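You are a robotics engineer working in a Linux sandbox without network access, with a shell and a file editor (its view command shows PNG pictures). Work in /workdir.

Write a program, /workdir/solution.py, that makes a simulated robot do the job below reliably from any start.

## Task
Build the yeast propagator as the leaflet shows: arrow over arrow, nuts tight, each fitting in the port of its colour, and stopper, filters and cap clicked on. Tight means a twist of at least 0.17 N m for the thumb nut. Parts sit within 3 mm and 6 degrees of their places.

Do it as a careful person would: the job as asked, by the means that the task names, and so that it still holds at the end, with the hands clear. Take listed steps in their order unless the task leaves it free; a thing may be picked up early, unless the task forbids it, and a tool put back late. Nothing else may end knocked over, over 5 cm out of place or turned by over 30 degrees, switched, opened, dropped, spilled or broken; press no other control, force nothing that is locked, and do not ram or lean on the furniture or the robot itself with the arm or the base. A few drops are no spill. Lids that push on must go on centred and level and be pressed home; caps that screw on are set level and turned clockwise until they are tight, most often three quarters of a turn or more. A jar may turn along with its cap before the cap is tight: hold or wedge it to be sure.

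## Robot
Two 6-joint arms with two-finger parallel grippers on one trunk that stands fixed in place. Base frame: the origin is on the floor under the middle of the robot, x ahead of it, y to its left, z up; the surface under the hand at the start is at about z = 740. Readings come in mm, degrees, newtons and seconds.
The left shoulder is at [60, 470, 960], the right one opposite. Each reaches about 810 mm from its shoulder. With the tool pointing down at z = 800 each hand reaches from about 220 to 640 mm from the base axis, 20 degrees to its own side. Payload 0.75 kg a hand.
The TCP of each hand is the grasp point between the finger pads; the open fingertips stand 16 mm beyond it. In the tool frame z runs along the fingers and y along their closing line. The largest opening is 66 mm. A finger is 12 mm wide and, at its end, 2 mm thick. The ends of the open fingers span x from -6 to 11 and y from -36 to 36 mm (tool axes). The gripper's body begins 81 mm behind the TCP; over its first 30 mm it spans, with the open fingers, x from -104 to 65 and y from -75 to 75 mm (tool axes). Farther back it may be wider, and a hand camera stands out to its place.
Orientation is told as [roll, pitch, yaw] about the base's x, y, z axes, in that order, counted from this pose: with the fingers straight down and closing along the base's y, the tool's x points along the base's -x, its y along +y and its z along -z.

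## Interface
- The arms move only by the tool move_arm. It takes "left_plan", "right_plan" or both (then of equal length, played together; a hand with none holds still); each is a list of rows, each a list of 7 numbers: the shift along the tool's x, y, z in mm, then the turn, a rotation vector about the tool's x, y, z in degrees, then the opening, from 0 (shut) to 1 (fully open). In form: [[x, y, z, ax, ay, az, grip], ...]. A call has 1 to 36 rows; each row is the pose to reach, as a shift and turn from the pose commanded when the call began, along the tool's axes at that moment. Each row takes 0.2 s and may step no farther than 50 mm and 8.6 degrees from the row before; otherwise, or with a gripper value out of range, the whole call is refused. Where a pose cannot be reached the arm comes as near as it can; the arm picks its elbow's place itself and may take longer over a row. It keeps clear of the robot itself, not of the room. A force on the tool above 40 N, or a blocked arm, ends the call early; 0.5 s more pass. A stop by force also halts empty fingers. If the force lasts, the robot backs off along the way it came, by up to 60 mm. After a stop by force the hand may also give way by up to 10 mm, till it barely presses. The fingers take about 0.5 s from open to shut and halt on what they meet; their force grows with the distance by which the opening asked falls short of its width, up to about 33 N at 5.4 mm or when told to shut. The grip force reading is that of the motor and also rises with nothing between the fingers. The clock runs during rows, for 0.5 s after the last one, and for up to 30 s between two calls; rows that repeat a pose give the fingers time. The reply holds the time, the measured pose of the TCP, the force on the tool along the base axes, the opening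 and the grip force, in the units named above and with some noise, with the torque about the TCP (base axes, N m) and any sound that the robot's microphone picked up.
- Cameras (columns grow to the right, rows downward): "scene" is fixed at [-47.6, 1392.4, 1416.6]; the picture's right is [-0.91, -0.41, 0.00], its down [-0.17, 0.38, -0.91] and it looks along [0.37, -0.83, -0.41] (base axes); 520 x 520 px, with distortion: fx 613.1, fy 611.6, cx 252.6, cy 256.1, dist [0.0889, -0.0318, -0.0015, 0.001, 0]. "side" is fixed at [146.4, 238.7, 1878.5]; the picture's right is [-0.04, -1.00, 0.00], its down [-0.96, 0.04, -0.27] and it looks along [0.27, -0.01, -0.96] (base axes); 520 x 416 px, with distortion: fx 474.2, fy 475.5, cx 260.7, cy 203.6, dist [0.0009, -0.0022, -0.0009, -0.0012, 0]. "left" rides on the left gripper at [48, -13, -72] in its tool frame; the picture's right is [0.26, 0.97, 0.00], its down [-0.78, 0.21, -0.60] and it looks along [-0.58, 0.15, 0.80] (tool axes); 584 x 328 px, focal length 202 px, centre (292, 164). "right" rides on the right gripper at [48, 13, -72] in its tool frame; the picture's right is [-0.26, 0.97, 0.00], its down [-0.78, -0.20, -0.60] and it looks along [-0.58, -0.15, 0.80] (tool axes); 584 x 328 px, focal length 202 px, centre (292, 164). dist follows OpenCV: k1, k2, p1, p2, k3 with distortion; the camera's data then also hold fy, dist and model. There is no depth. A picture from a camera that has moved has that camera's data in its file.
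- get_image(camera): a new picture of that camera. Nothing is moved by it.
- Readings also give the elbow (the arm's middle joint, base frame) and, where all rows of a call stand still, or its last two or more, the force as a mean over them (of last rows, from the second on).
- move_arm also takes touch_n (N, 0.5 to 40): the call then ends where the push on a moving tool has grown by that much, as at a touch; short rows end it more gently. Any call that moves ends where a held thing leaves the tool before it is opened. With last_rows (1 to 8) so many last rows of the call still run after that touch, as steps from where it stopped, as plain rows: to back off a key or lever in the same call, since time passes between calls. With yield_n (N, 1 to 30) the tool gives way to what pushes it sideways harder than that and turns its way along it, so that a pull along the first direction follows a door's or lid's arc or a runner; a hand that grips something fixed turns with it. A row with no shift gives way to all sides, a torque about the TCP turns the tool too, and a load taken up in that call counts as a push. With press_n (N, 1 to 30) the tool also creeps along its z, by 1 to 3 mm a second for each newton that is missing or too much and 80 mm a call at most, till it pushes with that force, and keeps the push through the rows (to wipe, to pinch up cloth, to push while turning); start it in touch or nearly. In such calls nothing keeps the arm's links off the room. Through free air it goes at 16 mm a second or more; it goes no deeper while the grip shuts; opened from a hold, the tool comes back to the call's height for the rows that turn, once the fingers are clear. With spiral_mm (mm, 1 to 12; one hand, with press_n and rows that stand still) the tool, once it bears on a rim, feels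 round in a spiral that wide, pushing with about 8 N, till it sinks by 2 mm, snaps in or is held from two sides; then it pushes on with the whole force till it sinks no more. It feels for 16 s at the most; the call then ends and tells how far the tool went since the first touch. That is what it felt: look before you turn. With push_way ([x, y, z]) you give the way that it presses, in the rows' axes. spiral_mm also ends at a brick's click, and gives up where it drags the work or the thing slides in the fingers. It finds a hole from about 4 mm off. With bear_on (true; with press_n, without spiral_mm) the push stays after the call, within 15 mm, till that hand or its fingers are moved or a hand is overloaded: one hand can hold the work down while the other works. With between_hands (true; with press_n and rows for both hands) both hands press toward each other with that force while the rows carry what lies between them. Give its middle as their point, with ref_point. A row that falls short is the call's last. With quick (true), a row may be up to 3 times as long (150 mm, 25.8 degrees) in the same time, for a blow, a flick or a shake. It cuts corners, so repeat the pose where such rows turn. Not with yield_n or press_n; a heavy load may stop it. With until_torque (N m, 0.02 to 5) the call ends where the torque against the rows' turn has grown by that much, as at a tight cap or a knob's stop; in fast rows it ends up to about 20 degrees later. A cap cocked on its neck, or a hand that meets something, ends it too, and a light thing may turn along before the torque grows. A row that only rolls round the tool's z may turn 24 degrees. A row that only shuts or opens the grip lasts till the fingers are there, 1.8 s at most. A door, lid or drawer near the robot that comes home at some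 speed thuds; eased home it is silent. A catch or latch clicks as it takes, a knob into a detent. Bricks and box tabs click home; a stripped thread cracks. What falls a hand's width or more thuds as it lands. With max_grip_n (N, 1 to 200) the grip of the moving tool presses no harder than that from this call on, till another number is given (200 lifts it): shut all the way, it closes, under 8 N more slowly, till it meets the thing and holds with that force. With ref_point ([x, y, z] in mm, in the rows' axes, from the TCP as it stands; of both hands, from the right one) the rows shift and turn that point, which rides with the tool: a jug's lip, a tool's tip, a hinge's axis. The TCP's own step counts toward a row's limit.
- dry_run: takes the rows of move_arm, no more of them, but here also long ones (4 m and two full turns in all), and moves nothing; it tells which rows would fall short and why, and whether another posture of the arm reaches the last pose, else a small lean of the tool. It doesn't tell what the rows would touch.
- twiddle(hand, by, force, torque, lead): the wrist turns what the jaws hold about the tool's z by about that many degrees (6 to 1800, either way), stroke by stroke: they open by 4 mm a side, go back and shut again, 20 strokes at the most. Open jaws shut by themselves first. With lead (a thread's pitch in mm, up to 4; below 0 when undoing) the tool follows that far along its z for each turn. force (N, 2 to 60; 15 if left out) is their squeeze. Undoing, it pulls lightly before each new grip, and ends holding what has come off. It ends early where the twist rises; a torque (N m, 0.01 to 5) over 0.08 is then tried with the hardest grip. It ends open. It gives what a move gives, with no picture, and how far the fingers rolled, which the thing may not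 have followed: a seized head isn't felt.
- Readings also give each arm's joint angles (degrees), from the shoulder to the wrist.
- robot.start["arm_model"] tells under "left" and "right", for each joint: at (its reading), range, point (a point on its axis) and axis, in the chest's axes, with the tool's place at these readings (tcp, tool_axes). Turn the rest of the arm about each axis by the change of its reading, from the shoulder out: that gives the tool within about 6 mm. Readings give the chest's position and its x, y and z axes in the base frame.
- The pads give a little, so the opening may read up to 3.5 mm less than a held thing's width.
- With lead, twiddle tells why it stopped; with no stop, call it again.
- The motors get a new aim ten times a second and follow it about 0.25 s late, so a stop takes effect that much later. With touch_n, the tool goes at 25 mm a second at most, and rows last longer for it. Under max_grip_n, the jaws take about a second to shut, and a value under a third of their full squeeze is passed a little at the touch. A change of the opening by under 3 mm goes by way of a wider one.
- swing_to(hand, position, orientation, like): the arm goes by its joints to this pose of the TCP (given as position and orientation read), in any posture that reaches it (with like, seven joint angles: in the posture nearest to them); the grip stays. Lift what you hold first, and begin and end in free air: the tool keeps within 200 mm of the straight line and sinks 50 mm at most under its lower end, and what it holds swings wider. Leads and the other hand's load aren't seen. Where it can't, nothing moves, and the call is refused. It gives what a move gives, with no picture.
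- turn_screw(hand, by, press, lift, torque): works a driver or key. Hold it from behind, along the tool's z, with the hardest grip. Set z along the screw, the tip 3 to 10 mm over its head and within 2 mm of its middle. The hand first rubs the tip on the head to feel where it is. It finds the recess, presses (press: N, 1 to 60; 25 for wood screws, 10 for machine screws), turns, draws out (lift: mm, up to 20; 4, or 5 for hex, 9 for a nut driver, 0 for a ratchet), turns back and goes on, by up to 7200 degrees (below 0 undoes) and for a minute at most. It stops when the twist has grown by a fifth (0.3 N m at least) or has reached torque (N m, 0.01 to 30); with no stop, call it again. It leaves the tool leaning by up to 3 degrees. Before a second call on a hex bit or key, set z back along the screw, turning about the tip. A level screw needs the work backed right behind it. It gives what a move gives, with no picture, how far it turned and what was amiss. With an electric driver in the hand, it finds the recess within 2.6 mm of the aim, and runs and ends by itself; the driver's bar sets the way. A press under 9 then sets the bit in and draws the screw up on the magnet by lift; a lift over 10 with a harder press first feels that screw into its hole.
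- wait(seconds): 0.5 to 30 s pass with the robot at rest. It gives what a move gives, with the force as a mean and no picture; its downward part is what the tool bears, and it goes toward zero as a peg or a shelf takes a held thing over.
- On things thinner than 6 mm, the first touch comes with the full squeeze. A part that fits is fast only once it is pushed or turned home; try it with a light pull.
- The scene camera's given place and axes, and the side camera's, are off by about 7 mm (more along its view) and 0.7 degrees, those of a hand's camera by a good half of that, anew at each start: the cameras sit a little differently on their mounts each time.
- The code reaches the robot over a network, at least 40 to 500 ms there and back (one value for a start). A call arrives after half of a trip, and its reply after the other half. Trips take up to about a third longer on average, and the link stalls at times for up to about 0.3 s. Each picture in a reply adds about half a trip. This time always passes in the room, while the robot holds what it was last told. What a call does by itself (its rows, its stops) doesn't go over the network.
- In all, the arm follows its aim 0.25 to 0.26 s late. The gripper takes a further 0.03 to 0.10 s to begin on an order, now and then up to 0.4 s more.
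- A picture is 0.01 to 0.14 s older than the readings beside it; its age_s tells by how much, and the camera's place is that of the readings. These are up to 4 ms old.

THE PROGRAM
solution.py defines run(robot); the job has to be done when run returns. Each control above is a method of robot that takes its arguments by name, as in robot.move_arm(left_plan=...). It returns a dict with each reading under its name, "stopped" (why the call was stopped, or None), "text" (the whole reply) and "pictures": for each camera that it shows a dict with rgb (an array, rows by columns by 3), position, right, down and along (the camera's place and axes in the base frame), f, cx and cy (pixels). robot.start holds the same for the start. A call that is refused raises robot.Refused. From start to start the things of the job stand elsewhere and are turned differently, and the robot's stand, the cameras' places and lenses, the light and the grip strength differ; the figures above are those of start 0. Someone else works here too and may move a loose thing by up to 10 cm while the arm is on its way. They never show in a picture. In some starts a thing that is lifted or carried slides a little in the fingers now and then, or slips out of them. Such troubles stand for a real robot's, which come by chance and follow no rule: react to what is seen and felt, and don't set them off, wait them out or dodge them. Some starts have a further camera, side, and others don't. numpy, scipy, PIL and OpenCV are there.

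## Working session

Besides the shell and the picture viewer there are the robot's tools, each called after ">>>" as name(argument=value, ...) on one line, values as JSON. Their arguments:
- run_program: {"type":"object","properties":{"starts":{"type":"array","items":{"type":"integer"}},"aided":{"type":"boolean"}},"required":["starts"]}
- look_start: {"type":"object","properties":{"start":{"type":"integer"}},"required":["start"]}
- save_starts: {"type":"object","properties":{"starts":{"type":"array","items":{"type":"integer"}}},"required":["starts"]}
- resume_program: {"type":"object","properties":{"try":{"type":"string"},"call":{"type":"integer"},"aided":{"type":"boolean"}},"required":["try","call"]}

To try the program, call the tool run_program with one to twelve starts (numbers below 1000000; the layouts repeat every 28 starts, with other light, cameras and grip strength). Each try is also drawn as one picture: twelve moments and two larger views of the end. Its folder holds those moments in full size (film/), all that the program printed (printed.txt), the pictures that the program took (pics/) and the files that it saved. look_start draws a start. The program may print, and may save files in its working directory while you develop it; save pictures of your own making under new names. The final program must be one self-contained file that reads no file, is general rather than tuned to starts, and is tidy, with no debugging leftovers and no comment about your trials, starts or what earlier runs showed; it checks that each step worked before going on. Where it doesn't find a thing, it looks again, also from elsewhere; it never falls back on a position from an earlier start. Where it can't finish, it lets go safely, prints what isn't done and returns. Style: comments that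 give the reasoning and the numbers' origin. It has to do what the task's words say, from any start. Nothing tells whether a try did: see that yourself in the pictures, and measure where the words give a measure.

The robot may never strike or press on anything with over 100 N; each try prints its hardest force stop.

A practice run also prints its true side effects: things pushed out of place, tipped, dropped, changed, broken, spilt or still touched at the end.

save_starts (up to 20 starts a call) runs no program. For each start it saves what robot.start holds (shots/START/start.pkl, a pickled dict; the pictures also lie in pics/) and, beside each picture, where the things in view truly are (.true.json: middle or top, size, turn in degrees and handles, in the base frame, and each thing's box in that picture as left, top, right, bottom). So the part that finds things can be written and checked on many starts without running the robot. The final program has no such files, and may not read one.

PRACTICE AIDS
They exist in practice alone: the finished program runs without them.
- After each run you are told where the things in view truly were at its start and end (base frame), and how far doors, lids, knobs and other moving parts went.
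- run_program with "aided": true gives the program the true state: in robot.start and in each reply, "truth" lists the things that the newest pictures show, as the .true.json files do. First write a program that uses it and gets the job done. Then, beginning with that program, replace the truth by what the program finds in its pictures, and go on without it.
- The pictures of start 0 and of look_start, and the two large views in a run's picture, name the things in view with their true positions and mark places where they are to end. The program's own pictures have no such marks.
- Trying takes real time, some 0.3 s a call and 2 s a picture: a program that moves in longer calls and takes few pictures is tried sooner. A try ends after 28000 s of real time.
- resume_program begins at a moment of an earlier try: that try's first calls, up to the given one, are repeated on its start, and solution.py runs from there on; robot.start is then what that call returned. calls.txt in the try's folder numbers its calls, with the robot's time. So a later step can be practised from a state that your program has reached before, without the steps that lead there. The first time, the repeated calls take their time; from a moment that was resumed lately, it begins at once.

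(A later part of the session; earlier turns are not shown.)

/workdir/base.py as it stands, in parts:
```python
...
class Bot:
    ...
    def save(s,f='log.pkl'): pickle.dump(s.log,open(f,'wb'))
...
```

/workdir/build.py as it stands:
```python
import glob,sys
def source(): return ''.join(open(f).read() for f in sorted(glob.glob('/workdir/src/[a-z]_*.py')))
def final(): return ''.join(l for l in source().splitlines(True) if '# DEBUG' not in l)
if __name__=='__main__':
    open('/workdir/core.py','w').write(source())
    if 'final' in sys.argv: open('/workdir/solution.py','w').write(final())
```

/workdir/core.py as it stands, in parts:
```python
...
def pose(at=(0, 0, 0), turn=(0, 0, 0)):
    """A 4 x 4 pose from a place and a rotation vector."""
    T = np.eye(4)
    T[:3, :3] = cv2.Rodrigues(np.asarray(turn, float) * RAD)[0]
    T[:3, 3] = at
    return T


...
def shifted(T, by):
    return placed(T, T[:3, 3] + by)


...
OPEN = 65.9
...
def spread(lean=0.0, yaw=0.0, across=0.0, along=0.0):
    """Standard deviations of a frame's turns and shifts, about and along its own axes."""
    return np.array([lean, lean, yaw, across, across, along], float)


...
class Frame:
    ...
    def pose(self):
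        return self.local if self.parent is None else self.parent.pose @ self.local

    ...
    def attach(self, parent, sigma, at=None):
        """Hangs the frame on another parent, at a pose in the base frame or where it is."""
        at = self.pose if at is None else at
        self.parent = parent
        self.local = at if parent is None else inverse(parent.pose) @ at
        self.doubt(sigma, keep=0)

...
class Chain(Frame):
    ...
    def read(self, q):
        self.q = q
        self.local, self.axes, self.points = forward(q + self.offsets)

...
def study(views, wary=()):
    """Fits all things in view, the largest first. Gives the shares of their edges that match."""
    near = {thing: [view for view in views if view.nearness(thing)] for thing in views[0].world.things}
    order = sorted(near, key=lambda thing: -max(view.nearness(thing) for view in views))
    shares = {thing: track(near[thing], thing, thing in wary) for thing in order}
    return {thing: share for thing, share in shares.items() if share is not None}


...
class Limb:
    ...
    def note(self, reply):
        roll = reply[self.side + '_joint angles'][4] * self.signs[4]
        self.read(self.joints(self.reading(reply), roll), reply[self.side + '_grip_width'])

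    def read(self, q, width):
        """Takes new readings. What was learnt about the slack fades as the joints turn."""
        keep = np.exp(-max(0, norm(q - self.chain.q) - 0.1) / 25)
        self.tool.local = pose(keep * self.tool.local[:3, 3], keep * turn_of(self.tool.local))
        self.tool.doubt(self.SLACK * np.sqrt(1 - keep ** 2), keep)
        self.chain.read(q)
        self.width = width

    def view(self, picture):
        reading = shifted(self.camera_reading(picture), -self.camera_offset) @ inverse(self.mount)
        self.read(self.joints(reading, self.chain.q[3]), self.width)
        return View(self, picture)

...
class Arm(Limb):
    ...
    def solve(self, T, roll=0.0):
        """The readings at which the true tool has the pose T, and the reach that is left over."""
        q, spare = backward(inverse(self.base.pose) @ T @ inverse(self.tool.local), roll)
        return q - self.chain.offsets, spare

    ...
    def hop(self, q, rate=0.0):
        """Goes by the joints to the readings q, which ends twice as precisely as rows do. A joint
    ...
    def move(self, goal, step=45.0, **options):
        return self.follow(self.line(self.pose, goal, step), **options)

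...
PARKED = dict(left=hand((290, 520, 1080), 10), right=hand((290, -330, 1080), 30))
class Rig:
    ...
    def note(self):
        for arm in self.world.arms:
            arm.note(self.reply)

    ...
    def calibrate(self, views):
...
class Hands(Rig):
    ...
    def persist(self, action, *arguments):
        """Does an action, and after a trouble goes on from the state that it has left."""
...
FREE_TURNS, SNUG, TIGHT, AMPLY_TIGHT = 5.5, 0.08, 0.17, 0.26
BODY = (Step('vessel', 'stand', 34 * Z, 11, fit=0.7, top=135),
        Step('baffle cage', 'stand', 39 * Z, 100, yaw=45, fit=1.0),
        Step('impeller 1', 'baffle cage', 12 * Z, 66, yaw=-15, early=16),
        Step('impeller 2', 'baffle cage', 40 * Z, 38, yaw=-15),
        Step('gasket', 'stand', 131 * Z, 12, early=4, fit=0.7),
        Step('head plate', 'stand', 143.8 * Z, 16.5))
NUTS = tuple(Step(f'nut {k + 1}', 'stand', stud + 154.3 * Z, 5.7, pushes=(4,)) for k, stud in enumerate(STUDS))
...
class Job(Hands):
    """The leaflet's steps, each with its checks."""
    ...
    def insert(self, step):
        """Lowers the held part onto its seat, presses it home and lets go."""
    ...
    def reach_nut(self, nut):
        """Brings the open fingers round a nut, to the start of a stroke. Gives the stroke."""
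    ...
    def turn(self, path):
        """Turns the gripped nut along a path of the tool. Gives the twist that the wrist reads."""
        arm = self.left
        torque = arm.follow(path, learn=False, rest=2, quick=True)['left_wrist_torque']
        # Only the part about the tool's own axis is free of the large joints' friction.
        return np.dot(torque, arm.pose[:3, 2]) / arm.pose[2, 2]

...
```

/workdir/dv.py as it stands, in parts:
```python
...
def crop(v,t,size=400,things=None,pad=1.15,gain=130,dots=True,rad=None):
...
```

>>> run_program(starts=[88,89,90,91,92,93,94,95,96,97,98,99])

```text
start 88: the program ran to its end; ended at 2168 s after 1291 calls; force stops 0; side effects: none; picture: runs/049_start88/film.png
truly, at the start (base frame, mm): propagator stand middle [490.0, 250.0, 821.0], turned -90.0 degrees; culture vessel middle [347.0, 458.0, 792.0], turned -85.0 degrees; baffle cage middle [347.0, 80.0, 782.0], turned -90.0 degrees; impeller middle [298.0, -30.0, 754.0], turned -113.0 degrees; impeller middle [280.0, -135.0, 754.0], turned -90.0 degrees; vessel gasket middle [341.0, 664.0, 746.0], turned -85.0 degrees; head plate middle [537.0, 556.0, 754.0], turned -91.0 degrees; acidity probe middle [564.0, 88.0, 820.0], turned -86.0 degrees; oxygen probe middle [568.0, 42.0, 820.0], turned -86.0 degrees; temperature probe middle [571.0, -4.0, 820.0], turned -86.0 degrees; air pipe middle [575.0, -50.0, 815.0], turned -86.0 degrees; sample pipe middle [578.0, -96.0, 815.0], turned -86.0 degrees; exhaust condenser middle [582.0, -141.0, 867.0], turned -86.0 degrees; thumb nut middle [394.0, -45.0, 752.0], turned -2.0 degrees; thumb nut middle [337.0, -105.0, 752.0], turned 23.0 degrees; thumb nut middle [396.0, -135.0, 752.0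], turned -29.0 degrees
truly, at the end (base frame, mm): propagator stand middle [490.0, 250.0, 821.0], turned -90.0 degrees; culture vessel middle [490.0, 251.0, 826.0], turned -116.0 degrees; baffle cage middle [489.0, 251.0, 821.0], turned -92.0 degrees; impeller middle [489.0, 251.0, 833.0], turned -92.0 degrees; impeller middle [489.0, 251.0, 805.0], turned -33.0 degrees; vessel gasket middle [490.0, 250.0, 877.0], turned -139.0 degrees; head plate middle [490.0, 250.0, 897.0], turned -90.0 degrees; acidity probe middle [527.0, 271.0, 869.0], turned -61.0 degrees; oxygen probe middle [527.0, 228.0, 869.0], turned -140.0 degrees; temperature probe middle [490.0, 207.0, 869.0], turned 31.0 degrees; air pipe middle [490.0, 293.0, 864.0], turned 80.0 degrees; sample pipe middle [453.0, 228.0, 864.0], turned 61.0 degrees; exhaust condenser middle [490.0, 249.0, 930.0], turned 40.0 degrees; thumb nut middle [573.0, 250.0, 901.0], turned -3.0 degrees; thumb nut middle [443.0, 318.0, 901.0], turned 8.0 degrees; thumb nut middle [442.0, 182.0, 901.0], turned -30.0 degrees
The propagator is built.

start 89: the program ran to its end; ended at 1745 s after 846 calls; force stops 0; side effects: none; picture: runs/049_start89/film.png
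truly, at the start (base frame, mm): propagator stand middle [527.0, 230.0, 821.0], turned -86.0 degrees; culture vessel middle [347.0, 458.0, 792.0], turned -97.0 degrees; baffle cage middle [333.0, 118.0, 782.0], turned -80.0 degrees; impeller middle [285.0, -53.0, 754.0], turned -98.0 degrees; impeller middle [332.0, -165.0, 754.0], turned -79.0 degrees; vessel gasket middle [331.0, 650.0, 746.0], turned -91.0 degrees; head plate middle [548.0, 535.0, 754.0], turned -93.0 degrees; acidity probe middle [607.0, 70.0, 820.0], turned -95.0 degrees; oxygen probe middle [603.0, 24.0, 820.0], turned -95.0 degrees; temperature probe middle [599.0, -22.0, 820.0], turned -95.0 degrees; air pipe middle [595.0, -68.0, 815.0], turned -95.0 degrees; sample pipe middle [591.0, -113.0, 815.0], turned -95.0 degrees; exhaust condenser middle [586.0, -159.0, 867.0], turned -95.0 degrees; thumb nut middle [367.0, -36.0, 752.0], turned -38.0 degrees; thumb nut middle [418.0, -10.0, 752.0], turned 15.0 degrees; thumb nut middle [407.0, -81.0, 752.0], turned 0.0 degrees
truly, at the end (base frame, mm): propagator stand middle [528.0, 231.0, 821.0], turned -87.0 degrees; culture vessel middle [528.0, 231.0, 826.0], turned -125.0 degrees; baffle cage middle [528.0, 231.0, 821.0], turned -87.0 degrees; impeller middle [528.0, 230.0, 805.0], turned -87.0 degrees; impeller middle [528.0, 231.0, 833.0], turned -26.0 degrees; vessel gasket middle [528.0, 231.0, 877.0], turned -159.0 degrees; head plate middle [528.0, 231.0, 897.0], turned -87.0 degrees; acidity probe middle [607.0, 70.0, 820.0], turned -95.0 degrees; oxygen probe middle [603.0, 24.0, 820.0], turned -95.0 degrees; temperature probe middle [599.0, -22.0, 820.0], turned -95.0 degrees; air pipe middle [595.0, -68.0, 815.0], turned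 -95.0 degrees; sample pipe middle [591.0, -113.0, 815.0], turned -95.0 degrees; exhaust condenser middle [586.0, -159.0, 867.0], turned -95.0 degrees; thumb nut middle [611.0, 236.0, 901.0], turned -41.0 degrees; thumb nut middle [477.0, 297.0, 901.0], turned -51.0 degrees; thumb nut middle [484.0, 161.0, 901.0], turned -73.0 degrees
Stopped, since the nuts do not stay tight. Not done: tightening, stopper, sample pipe, air pipe, temperature probe, oxygen probe, acidity probe, condenser, cap, air filter, exhaust filter

start 90: the program ran to its end; ended at 2275 s after 1407 calls; force stops 0; side effects: none; picture: runs/049_start90/film.png
truly, at the start (base frame, mm): propagator stand middle [537.0, 240.0, 821.0], turned -89.0 degrees; culture vessel middle [351.0, 445.0, 792.0], turned -97.0 degrees; baffle cage middle [353.0, 87.0, 782.0], turned -90.0 degrees; impeller middle [287.0, -39.0, 754.0], turned -84.0 degrees; impeller middle [302.0, -148.0, 754.0], turned -55.0 degrees; vessel gasket middle [357.0, 640.0, 746.0], turned -91.0 degrees; head plate middle [544.0, 549.0, 754.0], turned -87.0 degrees; acidity probe middle [561.0, 73.0, 820.0], turned -73.0 degrees; oxygen probe middle [575.0, 29.0, 820.0], turned -73.0 degrees; temperature probe middle [589.0, -15.0, 820.0], turned -73.0 degrees; air pipe middle [603.0, -59.0, 815.0], turned -73.0 degrees; sample pipe middle [616.0, -102.0, 815.0], turned -73.0 degrees; exhaust condenser middle [630.0, -146.0, 867.0], turned -73.0 degrees; thumb nut middle [386.0, -23.0, 752.0], turned 14.0 degrees; thumb nut middle [409.0, -90.0, 752.0], turned 6.0 degrees; thumb nut middle [490.0, -186.0, 752.0], turned 7.0 degrees
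truly, at the end (base frame, mm): propagator stand middle [534.0, 242.0, 821.0], turned -89.0 degrees; culture vessel middle [533.0, 242.0, 826.0], turned -131.0 degrees; baffle cage middle [532.0, 241.0, 821.0], turned -88.0 degrees; impeller middle [531.0, 242.0, 833.0], turned -29.0 degrees; impeller middle [532.0, 241.0, 805.0], turned -28.0 degrees; vessel gasket middle [533.0, 243.0, 877.0], turned -148.0 degrees; head plate middle [534.0, 242.0, 897.0], turned -89.0 degrees; acidity probe middle [570.0, 264.0, 869.0], turned -73.0 degrees; oxygen probe middle [571.0, 221.0, 869.0], turned 30.0 degrees; temperature probe middle [535.0, 199.0, 869.0], turned 30.0 degrees; air pipe middle [533.0, 285.0, 864.0], turned 51.0 degrees; sample pipe middle [497.0, 220.0, 864.0], turned 77.0 degrees; exhaust condenser middle [534.0, 242.0, 930.0], turned 50.0 degrees; thumb nut middle [485.0, 309.0, 901.0], turned -2.0 degrees; thumb nut middle [488.0, 173.0, 901.0], turned -19.0 degrees; thumb nut middle [617.0, 244.0, 901.0], turned 57.0 degrees
the baffle cage is not where it was; trying again
The propagator is built.

start 91: the program ran to its end; ended at 2758 s after 1545 calls; force stops 0; side effects: none; picture: runs/049_start91/film.png
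truly, at the start (base frame, mm): propagator stand middle [490.0, 150.0, 821.0], turned -90.0 degrees; culture vessel middle [341.0, 338.0, 792.0], turned -92.0 degrees; baffle cage middle [347.0, -20.0, 782.0], turned -90.0 degrees; impeller middle [309.0, -135.0, 754.0], turned -108.0 degrees; impeller middle [309.0, -224.0, 754.0], turned -72.0 degrees; vessel gasket middle [328.0, 544.0, 746.0], turned -91.0 degrees; head plate middle [547.0, 435.0, 754.0], turned -83.0 degrees; acidity probe middle [656.0, -35.0, 820.0], turned -102.0 degrees; oxygen probe middle [647.0, -80.0, 820.0], turned -102.0 degrees; temperature probe middle [637.0, -125.0, 820.0], turned -102.0 degrees; air pipe middle [628.0, -170.0, 815.0], turned -102.0 degrees; sample pipe middle [618.0, -215.0, 815.0], turned -102.0 degrees; exhaust condenser middle [609.0, -260.0, 867.0], turned -102.0 degrees; thumb nut middle [390.0, -146.0, 752.0], turned 1.0 degrees; thumb nut middle [368.0, -201.0, 752.0], turned 17.0 degrees; thumb nut middle [353.0, -290.0, 752.0], turned -31.0 degrees
truly, at the end (base frame, mm): propagator stand middle [491.0, 151.0, 821.0], turned -89.0 degrees; culture vessel middle [492.0, 151.0, 826.0], turned -103.0 degrees; baffle cage middle [491.0, 151.0, 821.0], turned -89.0 degrees; impeller middle [491.0, 152.0, 805.0], turned -119.0 degrees; impeller middle [491.0, 151.0, 833.0], turned -64.0 degrees; vessel gasket middle [492.0, 151.0, 877.0], turned -151.0 degrees; head plate middle [491.0, 151.0, 897.0], turned -89.0 degrees; acidity probe middle [528.0, 173.0, 869.0], turned 28.0 degrees; oxygen probe middle [529.0, 129.0, 869.0], turned 20.0 degrees; temperature probe middle [492.0, 107.0, 869.0], turned 9.0 degrees; air pipe middle [490.0, 193.0,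 864.0], turned 20.0 degrees; sample pipe middle [454.0, 129.0, 864.0], turned 61.0 degrees; exhaust condenser middle [491.0, 150.0, 930.0], turned 31.0 degrees; thumb nut middle [444.0, 83.0, 901.0], turned 88.0 degrees; thumb nut middle [443.0, 219.0, 901.0], turned 23.0 degrees; thumb nut middle [574.0, 152.0, 901.0], turned 13.0 degrees
the left arm was stopped: stopped in row 1 (left hand): the held thing left the tool; the commanded pose is now the measured one; trying again
The propagator is built.

start 92: the program ran to its end; ended at 2618 s after 1451 calls; force stops 0; side effects: none; picture: runs/049_start92/film.png
truly, at the start (base frame, mm): propagator stand middle [522.0, 145.0, 821.0], turned -92.0 degrees; culture vessel middle [370.0, 364.0, 792.0], turned -90.0 degrees; baffle cage middle [335.0, -11.0, 782.0], turned -93.0 degrees; impeller middle [316.0, -123.0, 754.0], turned -90.0 degrees; impeller middle [295.0, -259.0, 754.0], turned -87.0 degrees; vessel gasket middle [354.0, 573.0, 746.0], turned -105.0 degrees; head plate middle [559.0, 429.0, 754.0], turned -92.0 degrees; acidity probe middle [648.0, -17.0, 820.0], turned -93.0 degrees; oxygen probe middle [646.0, -63.0, 820.0], turned -93.0 degrees; temperature probe middle [643.0, -109.0, 820.0], turned -93.0 degrees; air pipe middle [641.0, -155.0, 815.0], turned -93.0 degrees; sample pipe middle [639.0, -201.0, 815.0], turned -93.0 degrees; exhaust condenser middle [636.0, -247.0, 867.0], turned -93.0 degrees; thumb nut middle [402.0, -111.0, 752.0], turned -4.0 degrees; thumb nut middle [401.0, -212.0, 752.0], turned -27.0 degrees; thumb nut middle [385.0, -272.0, 752.0], turned 18.0 degrees
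truly, at the end (base frame, mm): propagator stand middle [522.0, 145.0, 821.0], turned -92.0 degrees; culture vessel middle [523.0, 145.0, 826.0], turned -90.0 degrees; baffle cage middle [523.0, 145.0, 821.0], turned -92.0 degrees; impeller middle [522.0, 145.0, 805.0], turned -32.0 degrees; impeller middle [523.0, 144.0, 833.0], turned -32.0 degrees; vessel gasket middle [523.0, 144.0, 877.0], turned -146.0 degrees; head plate middle [523.0, 144.0, 897.0], turned -92.0 degrees; acidity probe middle [561.0, 165.0, 869.0], turned 52.0 degrees; oxygen probe middle [560.0, 121.0, 869.0], turned 26.0 degrees; temperature probe middle [521.0, 101.0, 869.0], turned 22.0 degrees; air pipe middle [525.0, 188.0, 864.0], turned 68.0 degrees; sample pipe middle [485.0, 124.0, 864.0], turned 52.0 degrees; exhaust condenser middle [523.0, 144.0, 930.0], turned 47.0 degrees; thumb nut middle [472.0, 79.0, 901.0], turned -17.0 degrees; thumb nut middle [605.0, 142.0, 901.0], turned 4.0 degrees; air filter middle [525.0, 188.0, 935.0], turned -42.0 degrees
the left arm was stopped: stopped in row 10 (left hand): the held thing left the tool; the commanded pose is now the measured one; trying again
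The propagator is built.

start 93: the program ran to its end; ended at 2355 s after 1425 calls; force stops 0; side effects: none; picture: runs/049_start93/film.png
truly, at the start (base frame, mm): propagator stand middle [490.0, 150.0, 821.0], turned -90.0 degrees; culture vessel middle [351.0, 351.0, 792.0], turned -93.0 degrees; baffle cage middle [316.0, 53.0, 782.0], turned -89.0 degrees; impeller middle [321.0, -130.0, 754.0], turned -85.0 degrees; impeller middle [317.0, -200.0, 754.0], turned -92.0 degrees; vessel gasket middle [343.0, 530.0, 746.0], turned -89.0 degrees; head plate middle [548.0, 422.0, 754.0], turned -86.0 degrees; acidity probe middle [609.0, -2.0, 820.0], turned -86.0 degrees; oxygen probe middle [612.0, -48.0, 820.0], turned -86.0 degrees; temperature probe middle [615.0, -93.0, 820.0], turned -86.0 degrees; air pipe middle [618.0, -139.0, 815.0], turned -86.0 degrees; sample pipe middle [621.0, -185.0, 815.0], turned -86.0 degrees; exhaust condenser middle [624.0, -231.0, 867.0], turned -86.0 degrees; thumb nut middle [312.0, -59.0, 752.0], turned -8.0 degrees; thumb nut middle [413.0, -105.0, 752.0], turned -21.0 degrees; thumb nut middle [428.0, -173.0, 752.0], turned -18.0 degrees
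truly, at the end (base frame, mm): propagator stand middle [491.0, 151.0, 821.0], turned -90.0 degrees; culture vessel middle [492.0, 151.0, 826.0], turned -112.0 degrees; baffle cage middle [491.0, 150.0, 821.0], turned -90.0 degrees; impeller middle [491.0, 150.0, 833.0], turned -30.0 degrees; impeller middle [490.0, 150.0, 805.0], turned -30.0 degrees; vessel gasket middle [491.0, 151.0, 877.0], turned -138.0 degrees; head plate middle [491.0, 151.0, 897.0], turned -90.0 degrees; acidity probe middle [528.0, 172.0, 869.0], turned 39.0 degrees; oxygen probe middle [529.0, 129.0, 869.0], turned 40.0 degrees; temperature probe middle [492.0, 107.0, 869.0], turned 34.0 degrees; air pipe middle [492.0, 194.0, 864.0], turned 57.0 degrees; sample pipe middle [454.0, 129.0, 864.0], turned 60.0 degrees; exhaust condenser middle [492.0, 150.0, 930.0], turned 40.0 degrees; thumb nut middle [574.0, 151.0, 901.0], turned -78.0 degrees; thumb nut middle [443.0, 219.0, 901.0], turned -45.0 degrees; thumb nut middle [443.0, 83.0, 901.0], turned -40.0 degrees
The propagator is built.

start 94: the program ran to its end; ended at 2679 s after 1472 calls; force stops 0; side effects: none; picture: runs/049_start94/film.png
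truly, at the start (base frame, mm): propagator stand middle [490.0, 150.0, 821.0], turned -90.0 degrees; culture vessel middle [339.0, 350.0, 792.0], turned -97.0 degrees; baffle cage middle [333.0, -24.0, 782.0], turned -87.0 degrees; impeller middle [295.0, -165.0, 754.0], turned -89.0 degrees; impeller middle [320.0, -272.0, 754.0], turned -95.0 degrees; vessel gasket middle [345.0, 534.0, 746.0], turned -86.0 degrees; head plate middle [551.0, 380.0, 754.0], turned -97.0 degrees; acidity probe middle [652.0, -50.0, 820.0], turned -105.0 degrees; oxygen probe middle [640.0, -94.0, 820.0], turned -105.0 degrees; temperature probe middle [629.0, -139.0, 820.0], turned -105.0 degrees; air pipe middle [617.0, -183.0, 815.0], turned -105.0 degrees; sample pipe middle [605.0, -227.0, 815.0], turned -105.0 degrees; exhaust condenser middle [593.0, -272.0, 867.0], turned -105.0 degrees; thumb nut middle [382.0, -125.0, 752.0], turned -8.0 degrees; thumb nut middle [513.0, -180.0, 752.0], turned 8.0 degrees; thumb nut middle [391.0, -290.0, 752.0], turned -6.0 degrees
truly, at the end (base frame, mm): propagator stand middle [492.0, 151.0, 821.0], turned -91.0 degrees; culture vessel middle [491.0, 151.0, 826.0], turned -118.0 degrees; baffle cage middle [491.0, 153.0, 821.0], turned -91.0 degrees; impeller middle [491.0, 152.0, 805.0], turned -31.0 degrees; impeller middle [491.0, 153.0, 833.0], turned -31.0 degrees; vessel gasket middle [492.0, 151.0, 877.0], turned -136.0 degrees; head plate middle [492.0, 150.0, 897.0], turned -91.0 degrees; acidity probe middle [530.0, 171.0, 869.0], turned 29.0 degrees; oxygen probe middle [529.0, 128.0, 869.0], turned 19.0 degrees; temperature probe middle [492.0, 107.0, 869.0], turned -11.0 degrees; air pipe middle [493.0, 193.0, 864.0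], turned 9.0 degrees; sample pipe middle [455.0, 129.0, 864.0], turned 60.0 degrees; exhaust condenser middle [492.0, 150.0, 930.0], turned 29.0 degrees; thumb nut middle [443.0, 84.0, 901.0], turned -36.0 degrees; thumb nut middle [575.0, 150.0, 901.0], turned 44.0 degrees; thumb nut middle [445.0, 219.0, 901.0], turned 31.0 degrees
the head plate is not where it was; trying again
The propagator is built.

start 95: the simulator could not run this start; take another

start 96: the program ran to its end; ended at 2343 s after 1271 calls; force stops 0; side effects: none; picture: runs/049_start96/film.png
truly, at the start (base frame, mm): propagator stand middle [531.0, 241.0, 821.0], turned -82.0 degrees; culture vessel middle [330.0, 423.0, 792.0], turned -91.0 degrees; baffle cage middle [330.0, 95.0, 782.0], turned -108.0 degrees; impeller middle [330.0, -49.0, 754.0], turned -87.0 degrees; impeller middle [280.0, -164.0, 754.0], turned -86.0 degrees; vessel gasket middle [484.0, 695.0, 746.0], turned -95.0 degrees; head plate middle [554.0, 485.0, 754.0], turned -97.0 degrees; acidity probe middle [614.0, 20.0, 820.0], turned -102.0 degrees; oxygen probe middle [604.0, -25.0, 820.0], turned -102.0 degrees; temperature probe middle [595.0, -70.0, 820.0], turned -102.0 degrees; air pipe middle [585.0, -115.0, 815.0], turned -102.0 degrees; sample pipe middle [575.0, -160.0, 815.0], turned -102.0 degrees; exhaust condenser middle [565.0, -205.0, 867.0], turned -102.0 degrees; thumb nut middle [402.0, -29.0, 752.0], turned -10.0 degrees; thumb nut middle [392.0, -105.0, 752.0], turned 0.0 degrees; thumb nut middle [337.0, -160.0, 752.0], turned -17.0 degrees
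truly, at the end (base frame, mm): propagator stand middle [531.0, 243.0, 821.0], turned -83.0 degrees; culture vessel middle [532.0, 243.0, 826.0], turned -114.0 degrees; baffle cage middle [533.0, 242.0, 821.0], turned -84.0 degrees; impeller middle [533.0, 241.0, 833.0], turned -24.0 degrees; impeller middle [533.0, 242.0, 805.0], turned -23.0 degrees; vessel gasket middle [532.0, 242.0, 877.0], turned -158.0 degrees; head plate middle [532.0, 243.0, 897.0], turned -84.0 degrees; acidity probe middle [567.0, 268.0, 869.0], turned -83.0 degrees; oxygen probe middle [572.0, 226.0, 869.0], turned -113.0 degrees; temperature probe middle [537.0, 200.0, 869.0], turned 25.0 degrees; air pipe middle [527.0, 285.0, 864.0], turned 63.0 degrees; sample pipe middle [497.0, 217.0, 864.0], turned 67.0 degrees; exhaust condenser middle [532.0, 243.0, 930.0], turned 47.0 degrees; thumb nut middle [614.0, 252.0, 901.0], turned -3.0 degrees; thumb nut middle [476.0, 305.0, 901.0], turned 46.0 degrees; thumb nut middle [492.0, 170.0, 901.0], turned -35.0 degrees
The propagator is built.

start 97: the program ran to its end; ended at 2309 s after 1464 calls; force stops 0; side effects: none; picture: runs/049_start97/film.png
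truly, at the start (base frame, mm): propagator stand middle [490.0, 150.0, 821.0], turned -90.0 degrees; culture vessel middle [352.0, 363.0, 792.0], turned -88.0 degrees; baffle cage middle [347.0, -20.0, 782.0], turned -90.0 degrees; impeller middle [309.0, -132.0, 754.0], turned -108.0 degrees; impeller middle [295.0, -268.0, 754.0], turned -107.0 degrees; vessel gasket middle [364.0, 577.0, 746.0], turned -92.0 degrees; head plate middle [554.0, 423.0, 754.0], turned -87.0 degrees; acidity probe middle [637.0, -45.0, 820.0], turned -111.0 degrees; oxygen probe middle [620.0, -88.0, 820.0], turned -111.0 degrees; temperature probe middle [604.0, -131.0, 820.0], turned -111.0 degrees; air pipe middle [588.0, -174.0, 815.0], turned -111.0 degrees; sample pipe middle [571.0, -217.0, 815.0], turned -111.0 degrees; exhaust condenser middle [555.0, -260.0, 867.0], turned -111.0 degrees; thumb nut middle [419.0, -118.0, 752.0], turned 17.0 degrees; thumb nut middle [399.0, -215.0, 752.0], turned -18.0 degrees; thumb nut middle [475.0, -298.0, 752.0], turned 38.0 degrees
truly, at the end (base frame, mm): propagator stand middle [491.0, 152.0, 821.0], turned -89.0 degrees; culture vessel middle [491.0, 152.0, 826.0], turned -107.0 degrees; baffle cage middle [492.0, 152.0, 821.0], turned -89.0 degrees; impeller middle [492.0, 152.0, 805.0], turned -89.0 degrees; impeller middle [492.0, 151.0, 833.0], turned -29.0 degrees; vessel gasket middle [491.0, 151.0, 877.0], turned -150.0 degrees; head plate middle [491.0, 152.0, 897.0], turned -89.0 degrees; acidity probe middle [528.0, 174.0, 869.0], turned 20.0 degrees; oxygen probe middle [529.0, 131.0, 869.0], turned 20.0 degrees; temperature probe middle [492.0, 108.0, 869.0], turned 17.0 degrees; air pipe middle [490.0, 195.0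, 864.0], turned -2.0 degrees; sample pipe middle [454.0, 129.0, 864.0], turned 61.0 degrees; exhaust condenser middle [491.0, 152.0, 930.0], turned 35.0 degrees; thumb nut middle [445.0, 83.0, 901.0], turned 7.0 degrees; thumb nut middle [574.0, 153.0, 901.0], turned 15.0 degrees; thumb nut middle [443.0, 219.0, 901.0], turned 105.0 degrees
the left arm was stopped: stopped in row 1 (left hand): the held thing left the tool; the commanded pose is now the measured one; trying again
The propagator is built.

start 98: the simulator could not run this start; take another

start 99: the simulator could not run this start; take another
```

```bash
cd /workdir && python - <<'EOF'
from PIL import Image, ImageDraw
import glob
runs=['046_start74','046_start75','046_start76','046_start80','046_start82','046_start84','046_start86','049_start88','049_start90','049_start91','049_start92','049_start93','049_start94','049_start96','049_start97','049_start89']
W=Image.new('RGB',(4*400,4*300))
for k,r in enumerate(runs):
    f=sorted(glob.glob(f'runs/{r}/pics/*_right.png'),key=lambda p:int(p.split('/')[-1].split('_')[0]))[-1]
    im=Image.open(f).convert('RGB').crop((140,0,460,240)).resize((400,300),Image.LANCZOS)
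    ImageDraw.Draw(im).text((4,4),r+' '+f.split('/')[-1],fill='yellow'); W.paste(im,(k%4*400,k//4*300))
W.save('v/ends_049.png')
EOF
ls runs/049_start92/film; awk '{print $1,$2,$4}' runs/049_start89/calls.txt | tail -330 | awk '{printf "%s", ($3=="get_image")?("\n"$1"@"$2" I"):(($3=="swing_to")?"s":"m")}' | tail -40
```

```text
00_0s.png
01_50s.png
02_149s.png
03_244s.png
04_381s.png
05_584s.png
06_891s.png
07_1097s.png
08_1348s.png
09_1658s.png
10_2262s.png
11_2618s.png
mmmmmmmmmmm
528@1104.0 Issmmmmmmmmmmmmmmmmmmmmmmm
554@1158.5 Issssmmmmmmmmmmmmmmmmmmm
578@1208.3 Issmmmmmmmmmmmmmmmmmmmmm
602@1259.7 Issmmmmmmmm
613@1283.3 Issmmmmmmmmmmmmmm
630@1317.8 Issmmmmmmmmmmmmmm
647@1350.3 Issmmmmmm
656@1369.5 Issmmmmmmmm
667@1389.8 Issssmmmmmmmmmmmmmmmmmmmmmmmmmmmmmmmmmmmmmmmmmmmmmmmmmmmmmmmmmmm
731@1512.7 Issmmmmmmmmmmmmmmmmmm
752@1558.7 Issmmmmmmmmmmmmmmmmm
772@1596.9 Issmmmmmmmmmmmmmmmmmm
793@1639.0 Issmmmmmmmmmm
806@1668.4 Issssmmmmmmmmmmmm
823@1698.9 Issssmmmmmmmmmmmmmmmmmmm
```

View /workdir/v/ends_049.png

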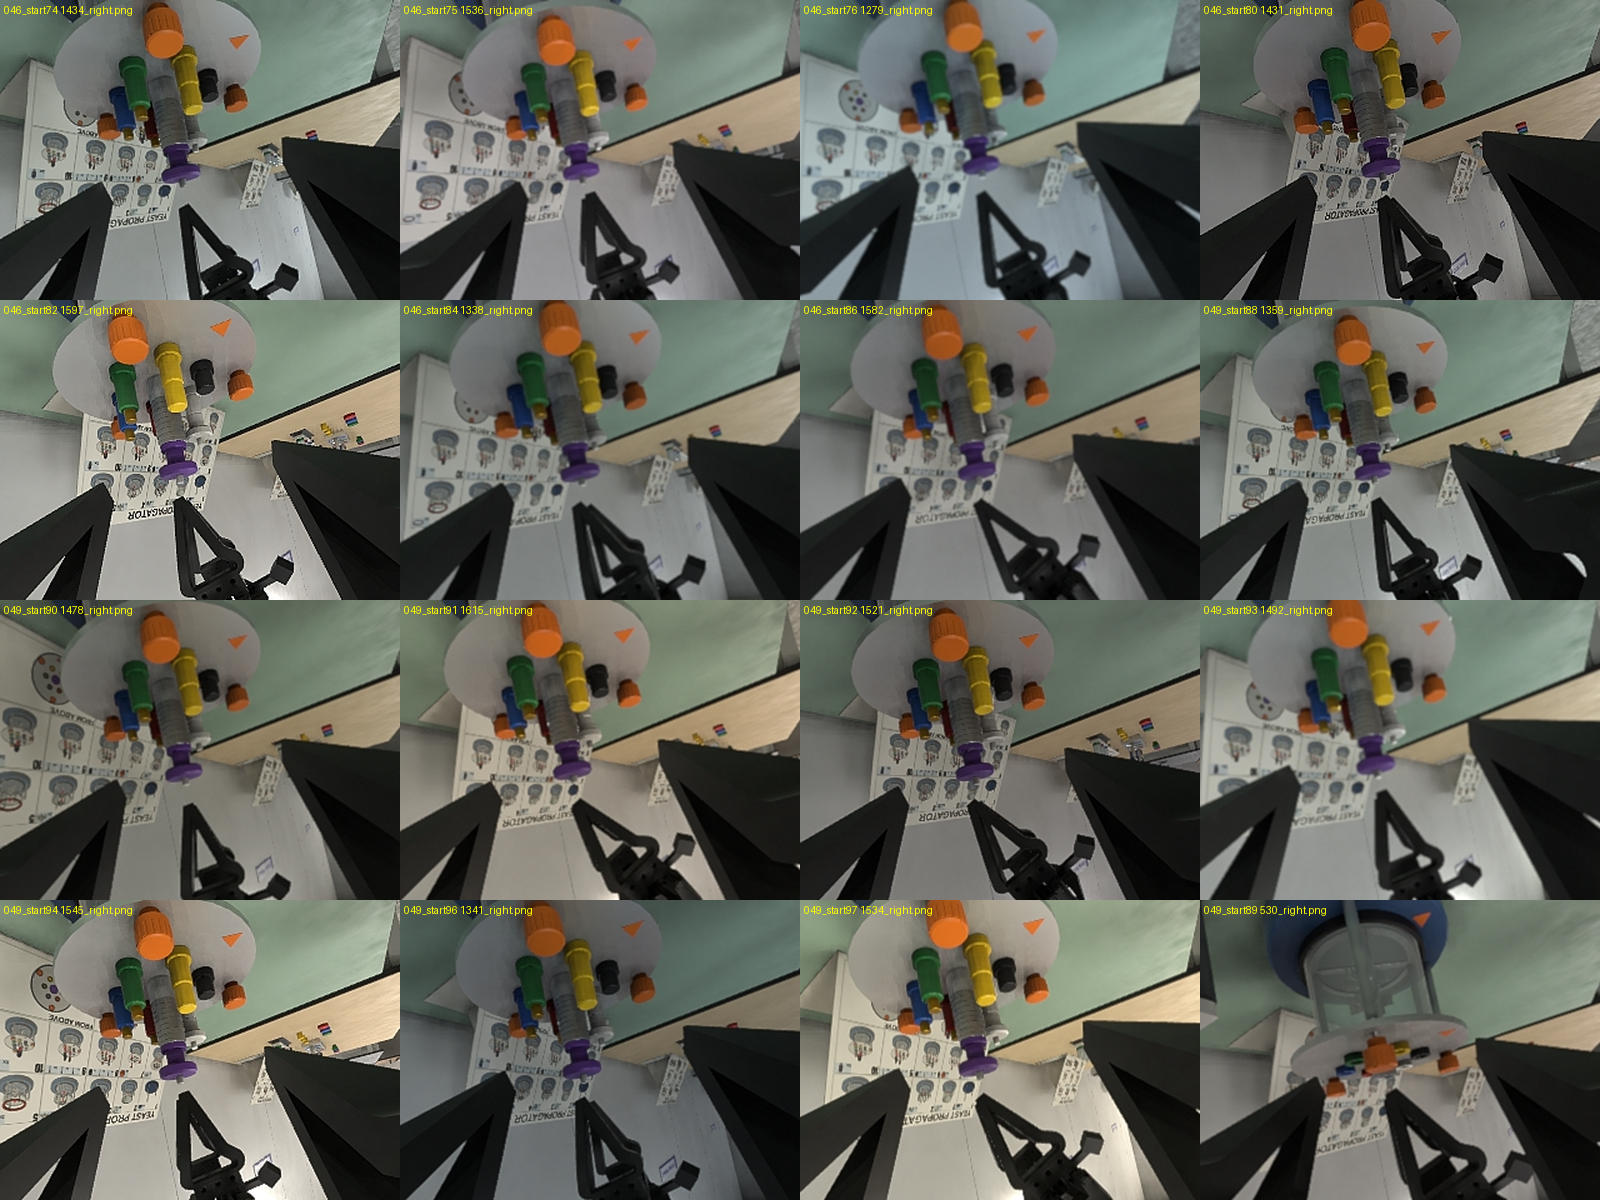

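View /workdir/runs/049_start92/film.png

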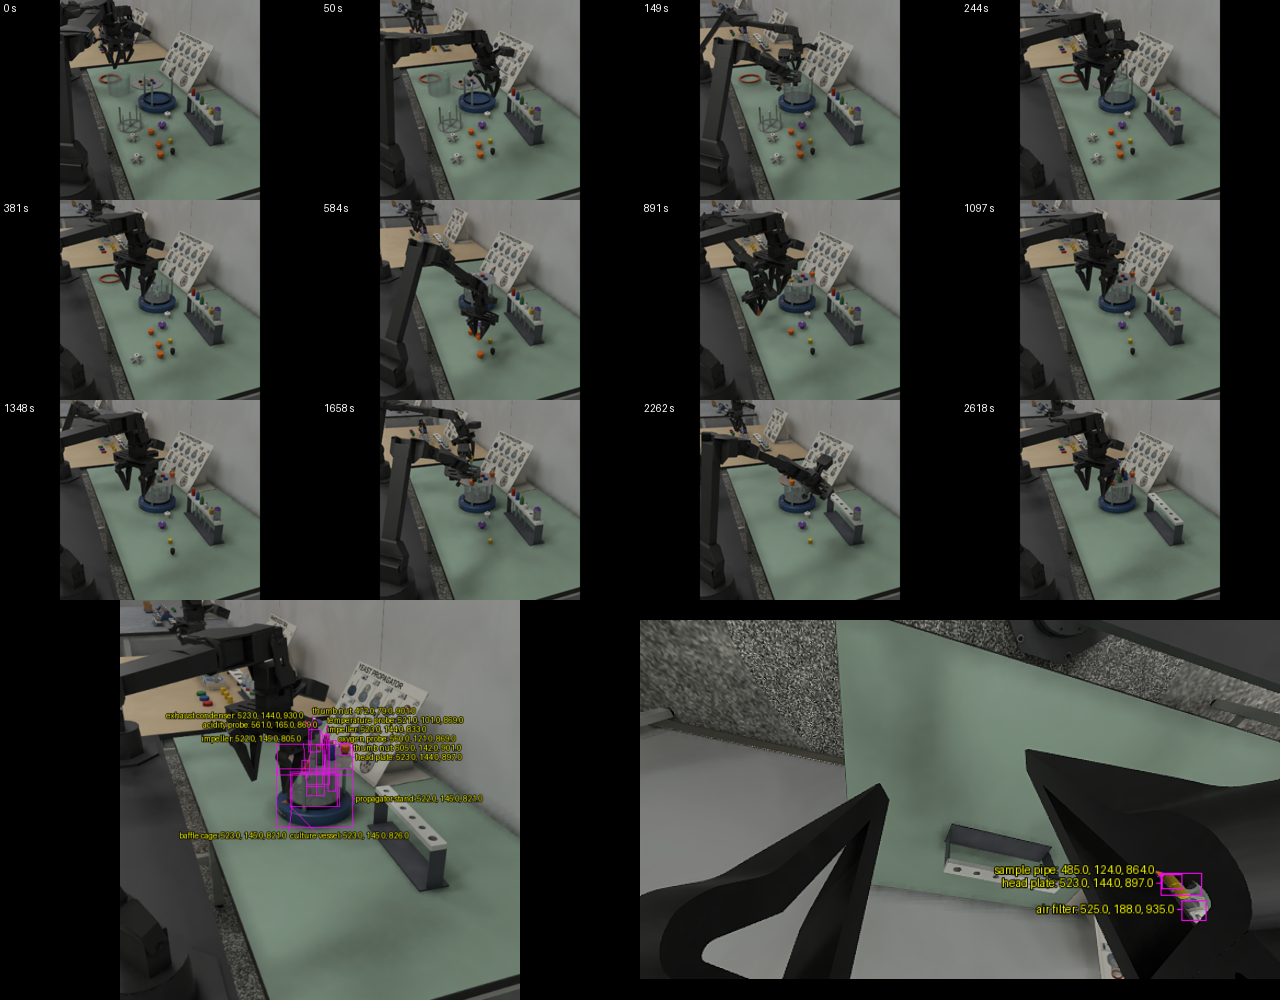

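>>> save_starts(starts=[89])

```text
shots/89: start.pkl, pics/000_scene.true.json, pics/000_right.true.json, pics/000_left.true.json, pics/000_side.true.json
```

```bash
cd /workdir && cat > exp12.py <<'EOF'
import sys,types,pickle,glob,json
sys.path.insert(0,'/workdir')
import numpy as np, core as c
from core import *
from PIL import Image
np.set_printoptions(precision=2,suppress=True,linewidth=200)
def load(f):
    p=json.load(open(f[:-3]+'json')); p['rgb']=np.array(Image.open(f).convert('RGB')); return p
def state():
    d=pickle.load(open('/workdir/shots/89/start.pkl','rb'))
    pics=sorted((f for f in glob.glob('/workdir/runs/049_start89/pics/*.png') if '/000_' not in f),key=lambda f:int(f.split('/')[-1].split('_')[0]))
    job=Job(types.SimpleNamespace(start=d)); job.note=lambda:None
    def park():
        for a in job.both: a.read(a.solve(PARKED[a.side])[0],OPEN)
    views=[]
    for f in pics[:19]:
        park(); views.append((job.left if 'left' in f else job.right).view(load(f)))
    job.calibrate(views); park()
    for step in BODY+NUTS:
        t,p=job.parts[step.name],job.parts[step.onto]
        t.attach(p,spread(.5,1,.5,.5),p.pose@shifted(step.seat,-5.8*Z*(step in NUTS))); t.play=spread(1,0,1,1)
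    job.world.things=[t for t in job.world.things if t.name not in('baffle cage','impeller 1','impeller 2')]
    for k,f in enumerate(pics[-15:]):
        job.left.width=37; nut=job.parts[f'nut {k%3+1}']
        sh=study([job.left.view(load(f))],(nut,job.stand)); print(f[-12:],round(sh.get(nut,0),2),nut.middle)
    del job.note
    return job
def run(robot):
    job=state(); job.robot=robot; job.reply=robot.start; job.note()
    c.log=lambda *a:print(*a,flush=True) if a[0] in('TIGHTEN','TROUBLE') else None
    arm=job.left; arm.opening=37
    arm.hop(arm.solve(shifted(PARKED['left'],15*Z))[0])
    for step in NUTS:
        tools=job.reach_nut(job.parts[step.name])
        job.idle[step.name]=[job.turn([tools[k]]) for k in range(2,min(len(tools),16),2)][1:]
        print('idle',step.name,len(tools),np.array(job.idle[step.name]))
        arm.move(shifted(arm.pose,25*Z),15)
    for r in range(4):
        print('round',r+4,[job.persist(job.tighten,step,AMPLY_TIGHT) for step in NUTS],'grip',job.reply['left_grasp_force'])
if __name__=='__main__': state()
EOF
python build.py && timeout 120 python exp12.py; grep -h " idle " runs/04[01]*/log.txt 2>/dev/null | head -6 | cut -c1-120; for d in runs/049_start89; do echo $(stat -c %y $d/solution.py | cut -c12-19) $(stat -c %y $d/pics | cut -c12-19); done
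```

```text
582_left.png 0.94 [605.43 238.85 901.32]
609_left.png 0.94 [471.28 298.59 901.23]
634_left.png 0.91 [480.16 162.9  901.3 ]
659_left.png 0.94 [605.52 238.6  901.19]
670_left.png 0.95 [471.49 298.92 901.19]
688_left.png 0.94 [479.73 162.99 901.28]
705_left.png 0.94 [605.32 238.56 901.16]
714_left.png 0.95 [471.32 298.8  901.2 ]
726_left.png 0.94 [479.84 162.98 901.23]
791_left.png 0.93 [605.51 238.14 901.2 ]
813_left.png 0.92 [471.6  298.95 901.19]
833_left.png 0.89 [479.2  163.07 901.2 ]
855_left.png 0.96 [605.11 238.11 901.22]
868_left.png 0.94 [471.27 298.74 901.16]
885_left.png 0.94 [479.19 162.84 901.18]
 374 idle [-0.08 -0.02 -0.06 -0.07 -0.15 -0.07 -0.09 -0.05 -0.13 -0.02 -0.03 -0.02 -0.11 -0.02 -0.13]
 448 idle [0.05 0.03 0.05 0.03 0.06 0.01 0.  ]
 552 idle [0.   0.   0.05 0.08 0.07 0.05 0.06]
 421 idle [-0.1  -0.09 -0.03 -0.08 -0.08 -0.07 -0.07 -0.04  0.   -0.03 -0.03 -0.06 -0.07 -0.11 -0.06 -0.09]
 522 idle [-0.01  0.03  0.06  0.02 -0.    0.04  0.03]
 621 idle [0.02 0.05 0.09 0.01 0.05 0.   0.04]
08:16:12 09:09:37
```

```bash
cd /workdir && printf "import sys; sys.path.insert(0,'/workdir')\nfrom exp12 import run\n" > solution.py
```

```text
(no output)
```

>>> resume_program(try="049_start89", call=846)

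```text
start 89: the program ran to its end; ended at 2152 s after 230 calls; force stops 0; side effects: none; picture: runs/051_start89/film.png
truly, at the start (base frame, mm): propagator stand middle [527.0, 230.0, 821.0], turned -86.0 degrees; culture vessel middle [347.0, 458.0, 792.0], turned -97.0 degrees; baffle cage middle [333.0, 118.0, 782.0], turned -80.0 degrees; impeller middle [285.0, -53.0, 754.0], turned -98.0 degrees; impeller middle [332.0, -165.0, 754.0], turned -79.0 degrees; vessel gasket middle [331.0, 650.0, 746.0], turned -91.0 degrees; head plate middle [548.0, 535.0, 754.0], turned -93.0 degrees; acidity probe middle [607.0, 70.0, 820.0], turned -95.0 degrees; oxygen probe middle [603.0, 24.0, 820.0], turned -95.0 degrees; temperature probe middle [599.0, -22.0, 820.0], turned -95.0 degrees; air pipe middle [595.0, -68.0, 815.0], turned -95.0 degrees; sample pipe middle [591.0, -113.0, 815.0], turned -95.0 degrees; exhaust condenser middle [586.0, -159.0, 867.0], turned -95.0 degrees; thumb nut middle [367.0, -36.0, 752.0], turned -38.0 degrees; thumb nut middle [418.0, -10.0, 752.0], turned 15.0 degrees; thumb nut middle [407.0, -81.0, 752.0], turned 0.0 degrees
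truly, at the end (base frame, mm): propagator stand middle [528.0, 231.0, 821.0], turned -87.0 degrees; culture vessel middle [528.0, 231.0, 826.0], turned -125.0 degrees; baffle cage middle [528.0, 231.0, 821.0], turned -87.0 degrees; impeller middle [528.0, 231.0, 805.0], turned -87.0 degrees; impeller middle [528.0, 231.0, 833.0], turned -26.0 degrees; vessel gasket middle [528.0, 232.0, 877.0], turned -159.0 degrees; head plate middle [528.0, 231.0, 897.0], turned -87.0 degrees; acidity probe middle [607.0, 70.0, 820.0], turned -95.0 degrees; oxygen probe middle [603.0, 24.0, 820.0], turned -95.0 degrees; temperature probe middle [599.0, -22.0, 820.0], turned -95.0 degrees; air pipe middle [595.0, -68.0, 815.0], turned -95.0 degrees; sample pipe middle [591.0, -113.0, 815.0], turned -95.0 degrees; exhaust condenser middle [586.0, -159.0, 867.0], turned -95.0 degrees; thumb nut middle [611.0, 236.0, 901.0], turned -43.0 degrees; thumb nut middle [477.0, 297.0, 901.0], turned -55.0 degrees; thumb nut middle [484.0, 161.0, 901.0], turned -75.0 degrees
582_left.png 0.94 [605.43 238.85 901.32]
609_left.png 0.94 [471.28 298.59 901.23]
634_left.png 0.91 [480.16 162.9  901.3 ]
659_left.png 0.94 [605.52 238.6  901.19]
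670_left.png 0.95 [471.49 298.92 901.19]
688_left.png 0.94 [479.73 162.99 901.28]
705_left.png 0.94 [605.32 238.56 901.16]
714_left.png 0.95 [471.32 298.8  901.2 ]
726_left.png 0.94 [479.84 162.98 901.23]
791_left.png 0.93 [605.51 238.14 901.2 ]
813_left.png 0.92 [471.6  298.95 901.19]
833_left.png 0.89 [479.2  163.07 901.2 ]
855_left.png 0.96 [605.11 238.11 901.22]
868_left.png 0.94 [471.27 298.74 901.16]
885_left.png 0.94 [479.19 162.84 901.18]
idle nut 1 29 [ 0.08 -0.03 -0.06 -0.01 -0.04 -0.05]
idle nut 2 61 [-0.   -0.    0.03 -0.   -0.    0.  ]
idle nut 3 61 [ 0.02 -0.03  0.02  0.    0.01 -0.03]
TIGHTEN nut 1 0.26 [13 23 20 12  6 24 15 15 18]
TIGHTEN nut 2 0.26 [28 14 26]
TIGHTEN nut 3 0.26 [25 28]
round 4 [90, 30, 20] grip 0.1
TIGHTEN nut 1 0.26 [11 22 14 12 10 18  9  5 12 20  8 10 30]
TIGHTEN nut 2 0.26 [23 16 25 22 12 20]
TIGHTEN nut 3 0.26 [18 29]
round 5 [130, 60, 20] grip 0.2
TIGHTEN nut 1 0.26 [15 20 20 17  1 19 10 10 13 12 15 12 32]
TIGHTEN nut 2 0.26 [26 10 18 33 22]
TIGHTEN nut 3 0.26 [20 30]
round 6 [130, 50, 20] grip 0.0
TIGHTEN nut 1 0.26 [13 20 17 17 12 27]
TIGHTEN nut 2 0.26 [29 10 26 25 18]
TIGHTEN nut 3 0.26 [24 25  5 18 15 25]
round 7 [60, 50, 60] grip 0.0
```

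```bash
cd /workdir && cp final_046.py solution.py && cat $(ls -d runs/*_start89* | tail -1)/printed.txt | tail -32
```

```text
634_left.png 0.91 [480.16 162.9  901.3 ]
659_left.png 0.94 [605.52 238.6  901.19]
670_left.png 0.95 [471.49 298.92 901.19]
688_left.png 0.94 [479.73 162.99 901.28]
705_left.png 0.94 [605.32 238.56 901.16]
714_left.png 0.95 [471.32 298.8  901.2 ]
726_left.png 0.94 [479.84 162.98 901.23]
791_left.png 0.93 [605.51 238.14 901.2 ]
813_left.png 0.92 [471.6  298.95 901.19]
833_left.png 0.89 [479.2  163.07 901.2 ]
855_left.png 0.96 [605.11 238.11 901.22]
868_left.png 0.94 [471.27 298.74 901.16]
885_left.png 0.94 [479.19 162.84 901.18]
idle nut 1 29 [ 0.08 -0.03 -0.06 -0.01 -0.04 -0.05]
idle nut 2 61 [-0.   -0.    0.03 -0.   -0.    0.  ]
idle nut 3 61 [ 0.02 -0.03  0.02  0.    0.01 -0.03]
TIGHTEN nut 1 0.26 [13 23 20 12  6 24 15 15 18]
TIGHTEN nut 2 0.26 [28 14 26]
TIGHTEN nut 3 0.26 [25 28]
round 4 [90, 30, 20] grip 0.1
TIGHTEN nut 1 0.26 [11 22 14 12 10 18  9  5 12 20  8 10 30]
TIGHTEN nut 2 0.26 [23 16 25 22 12 20]
TIGHTEN nut 3 0.26 [18 29]
round 5 [130, 60, 20] grip 0.2
TIGHTEN nut 1 0.26 [15 20 20 17  1 19 10 10 13 12 15 12 32]
TIGHTEN nut 2 0.26 [26 10 18 33 22]
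TIGHTEN nut 3 0.26 [20 30]
round 6 [130, 50, 20] grip 0.0
TIGHTEN nut 1 0.26 [13 20 17 17 12 27]
TIGHTEN nut 2 0.26 [29 10 26 25 18]
TIGHTEN nut 3 0.26 [24 25  5 18 15 25]
round 7 [60, 50, 60] grip 0.0
```

```bash
cd /workdir && cmp solution.py runs/049_start97/solution.py && cmp solution.py runs/046_start74/solution.py && python -m py_compile solution.py && grep -cE "open\(|pickle|truth|DEBUG|sys\.path" solution.py; echo "identical to the tested file"
```

```text
0
identical to the tested file
```

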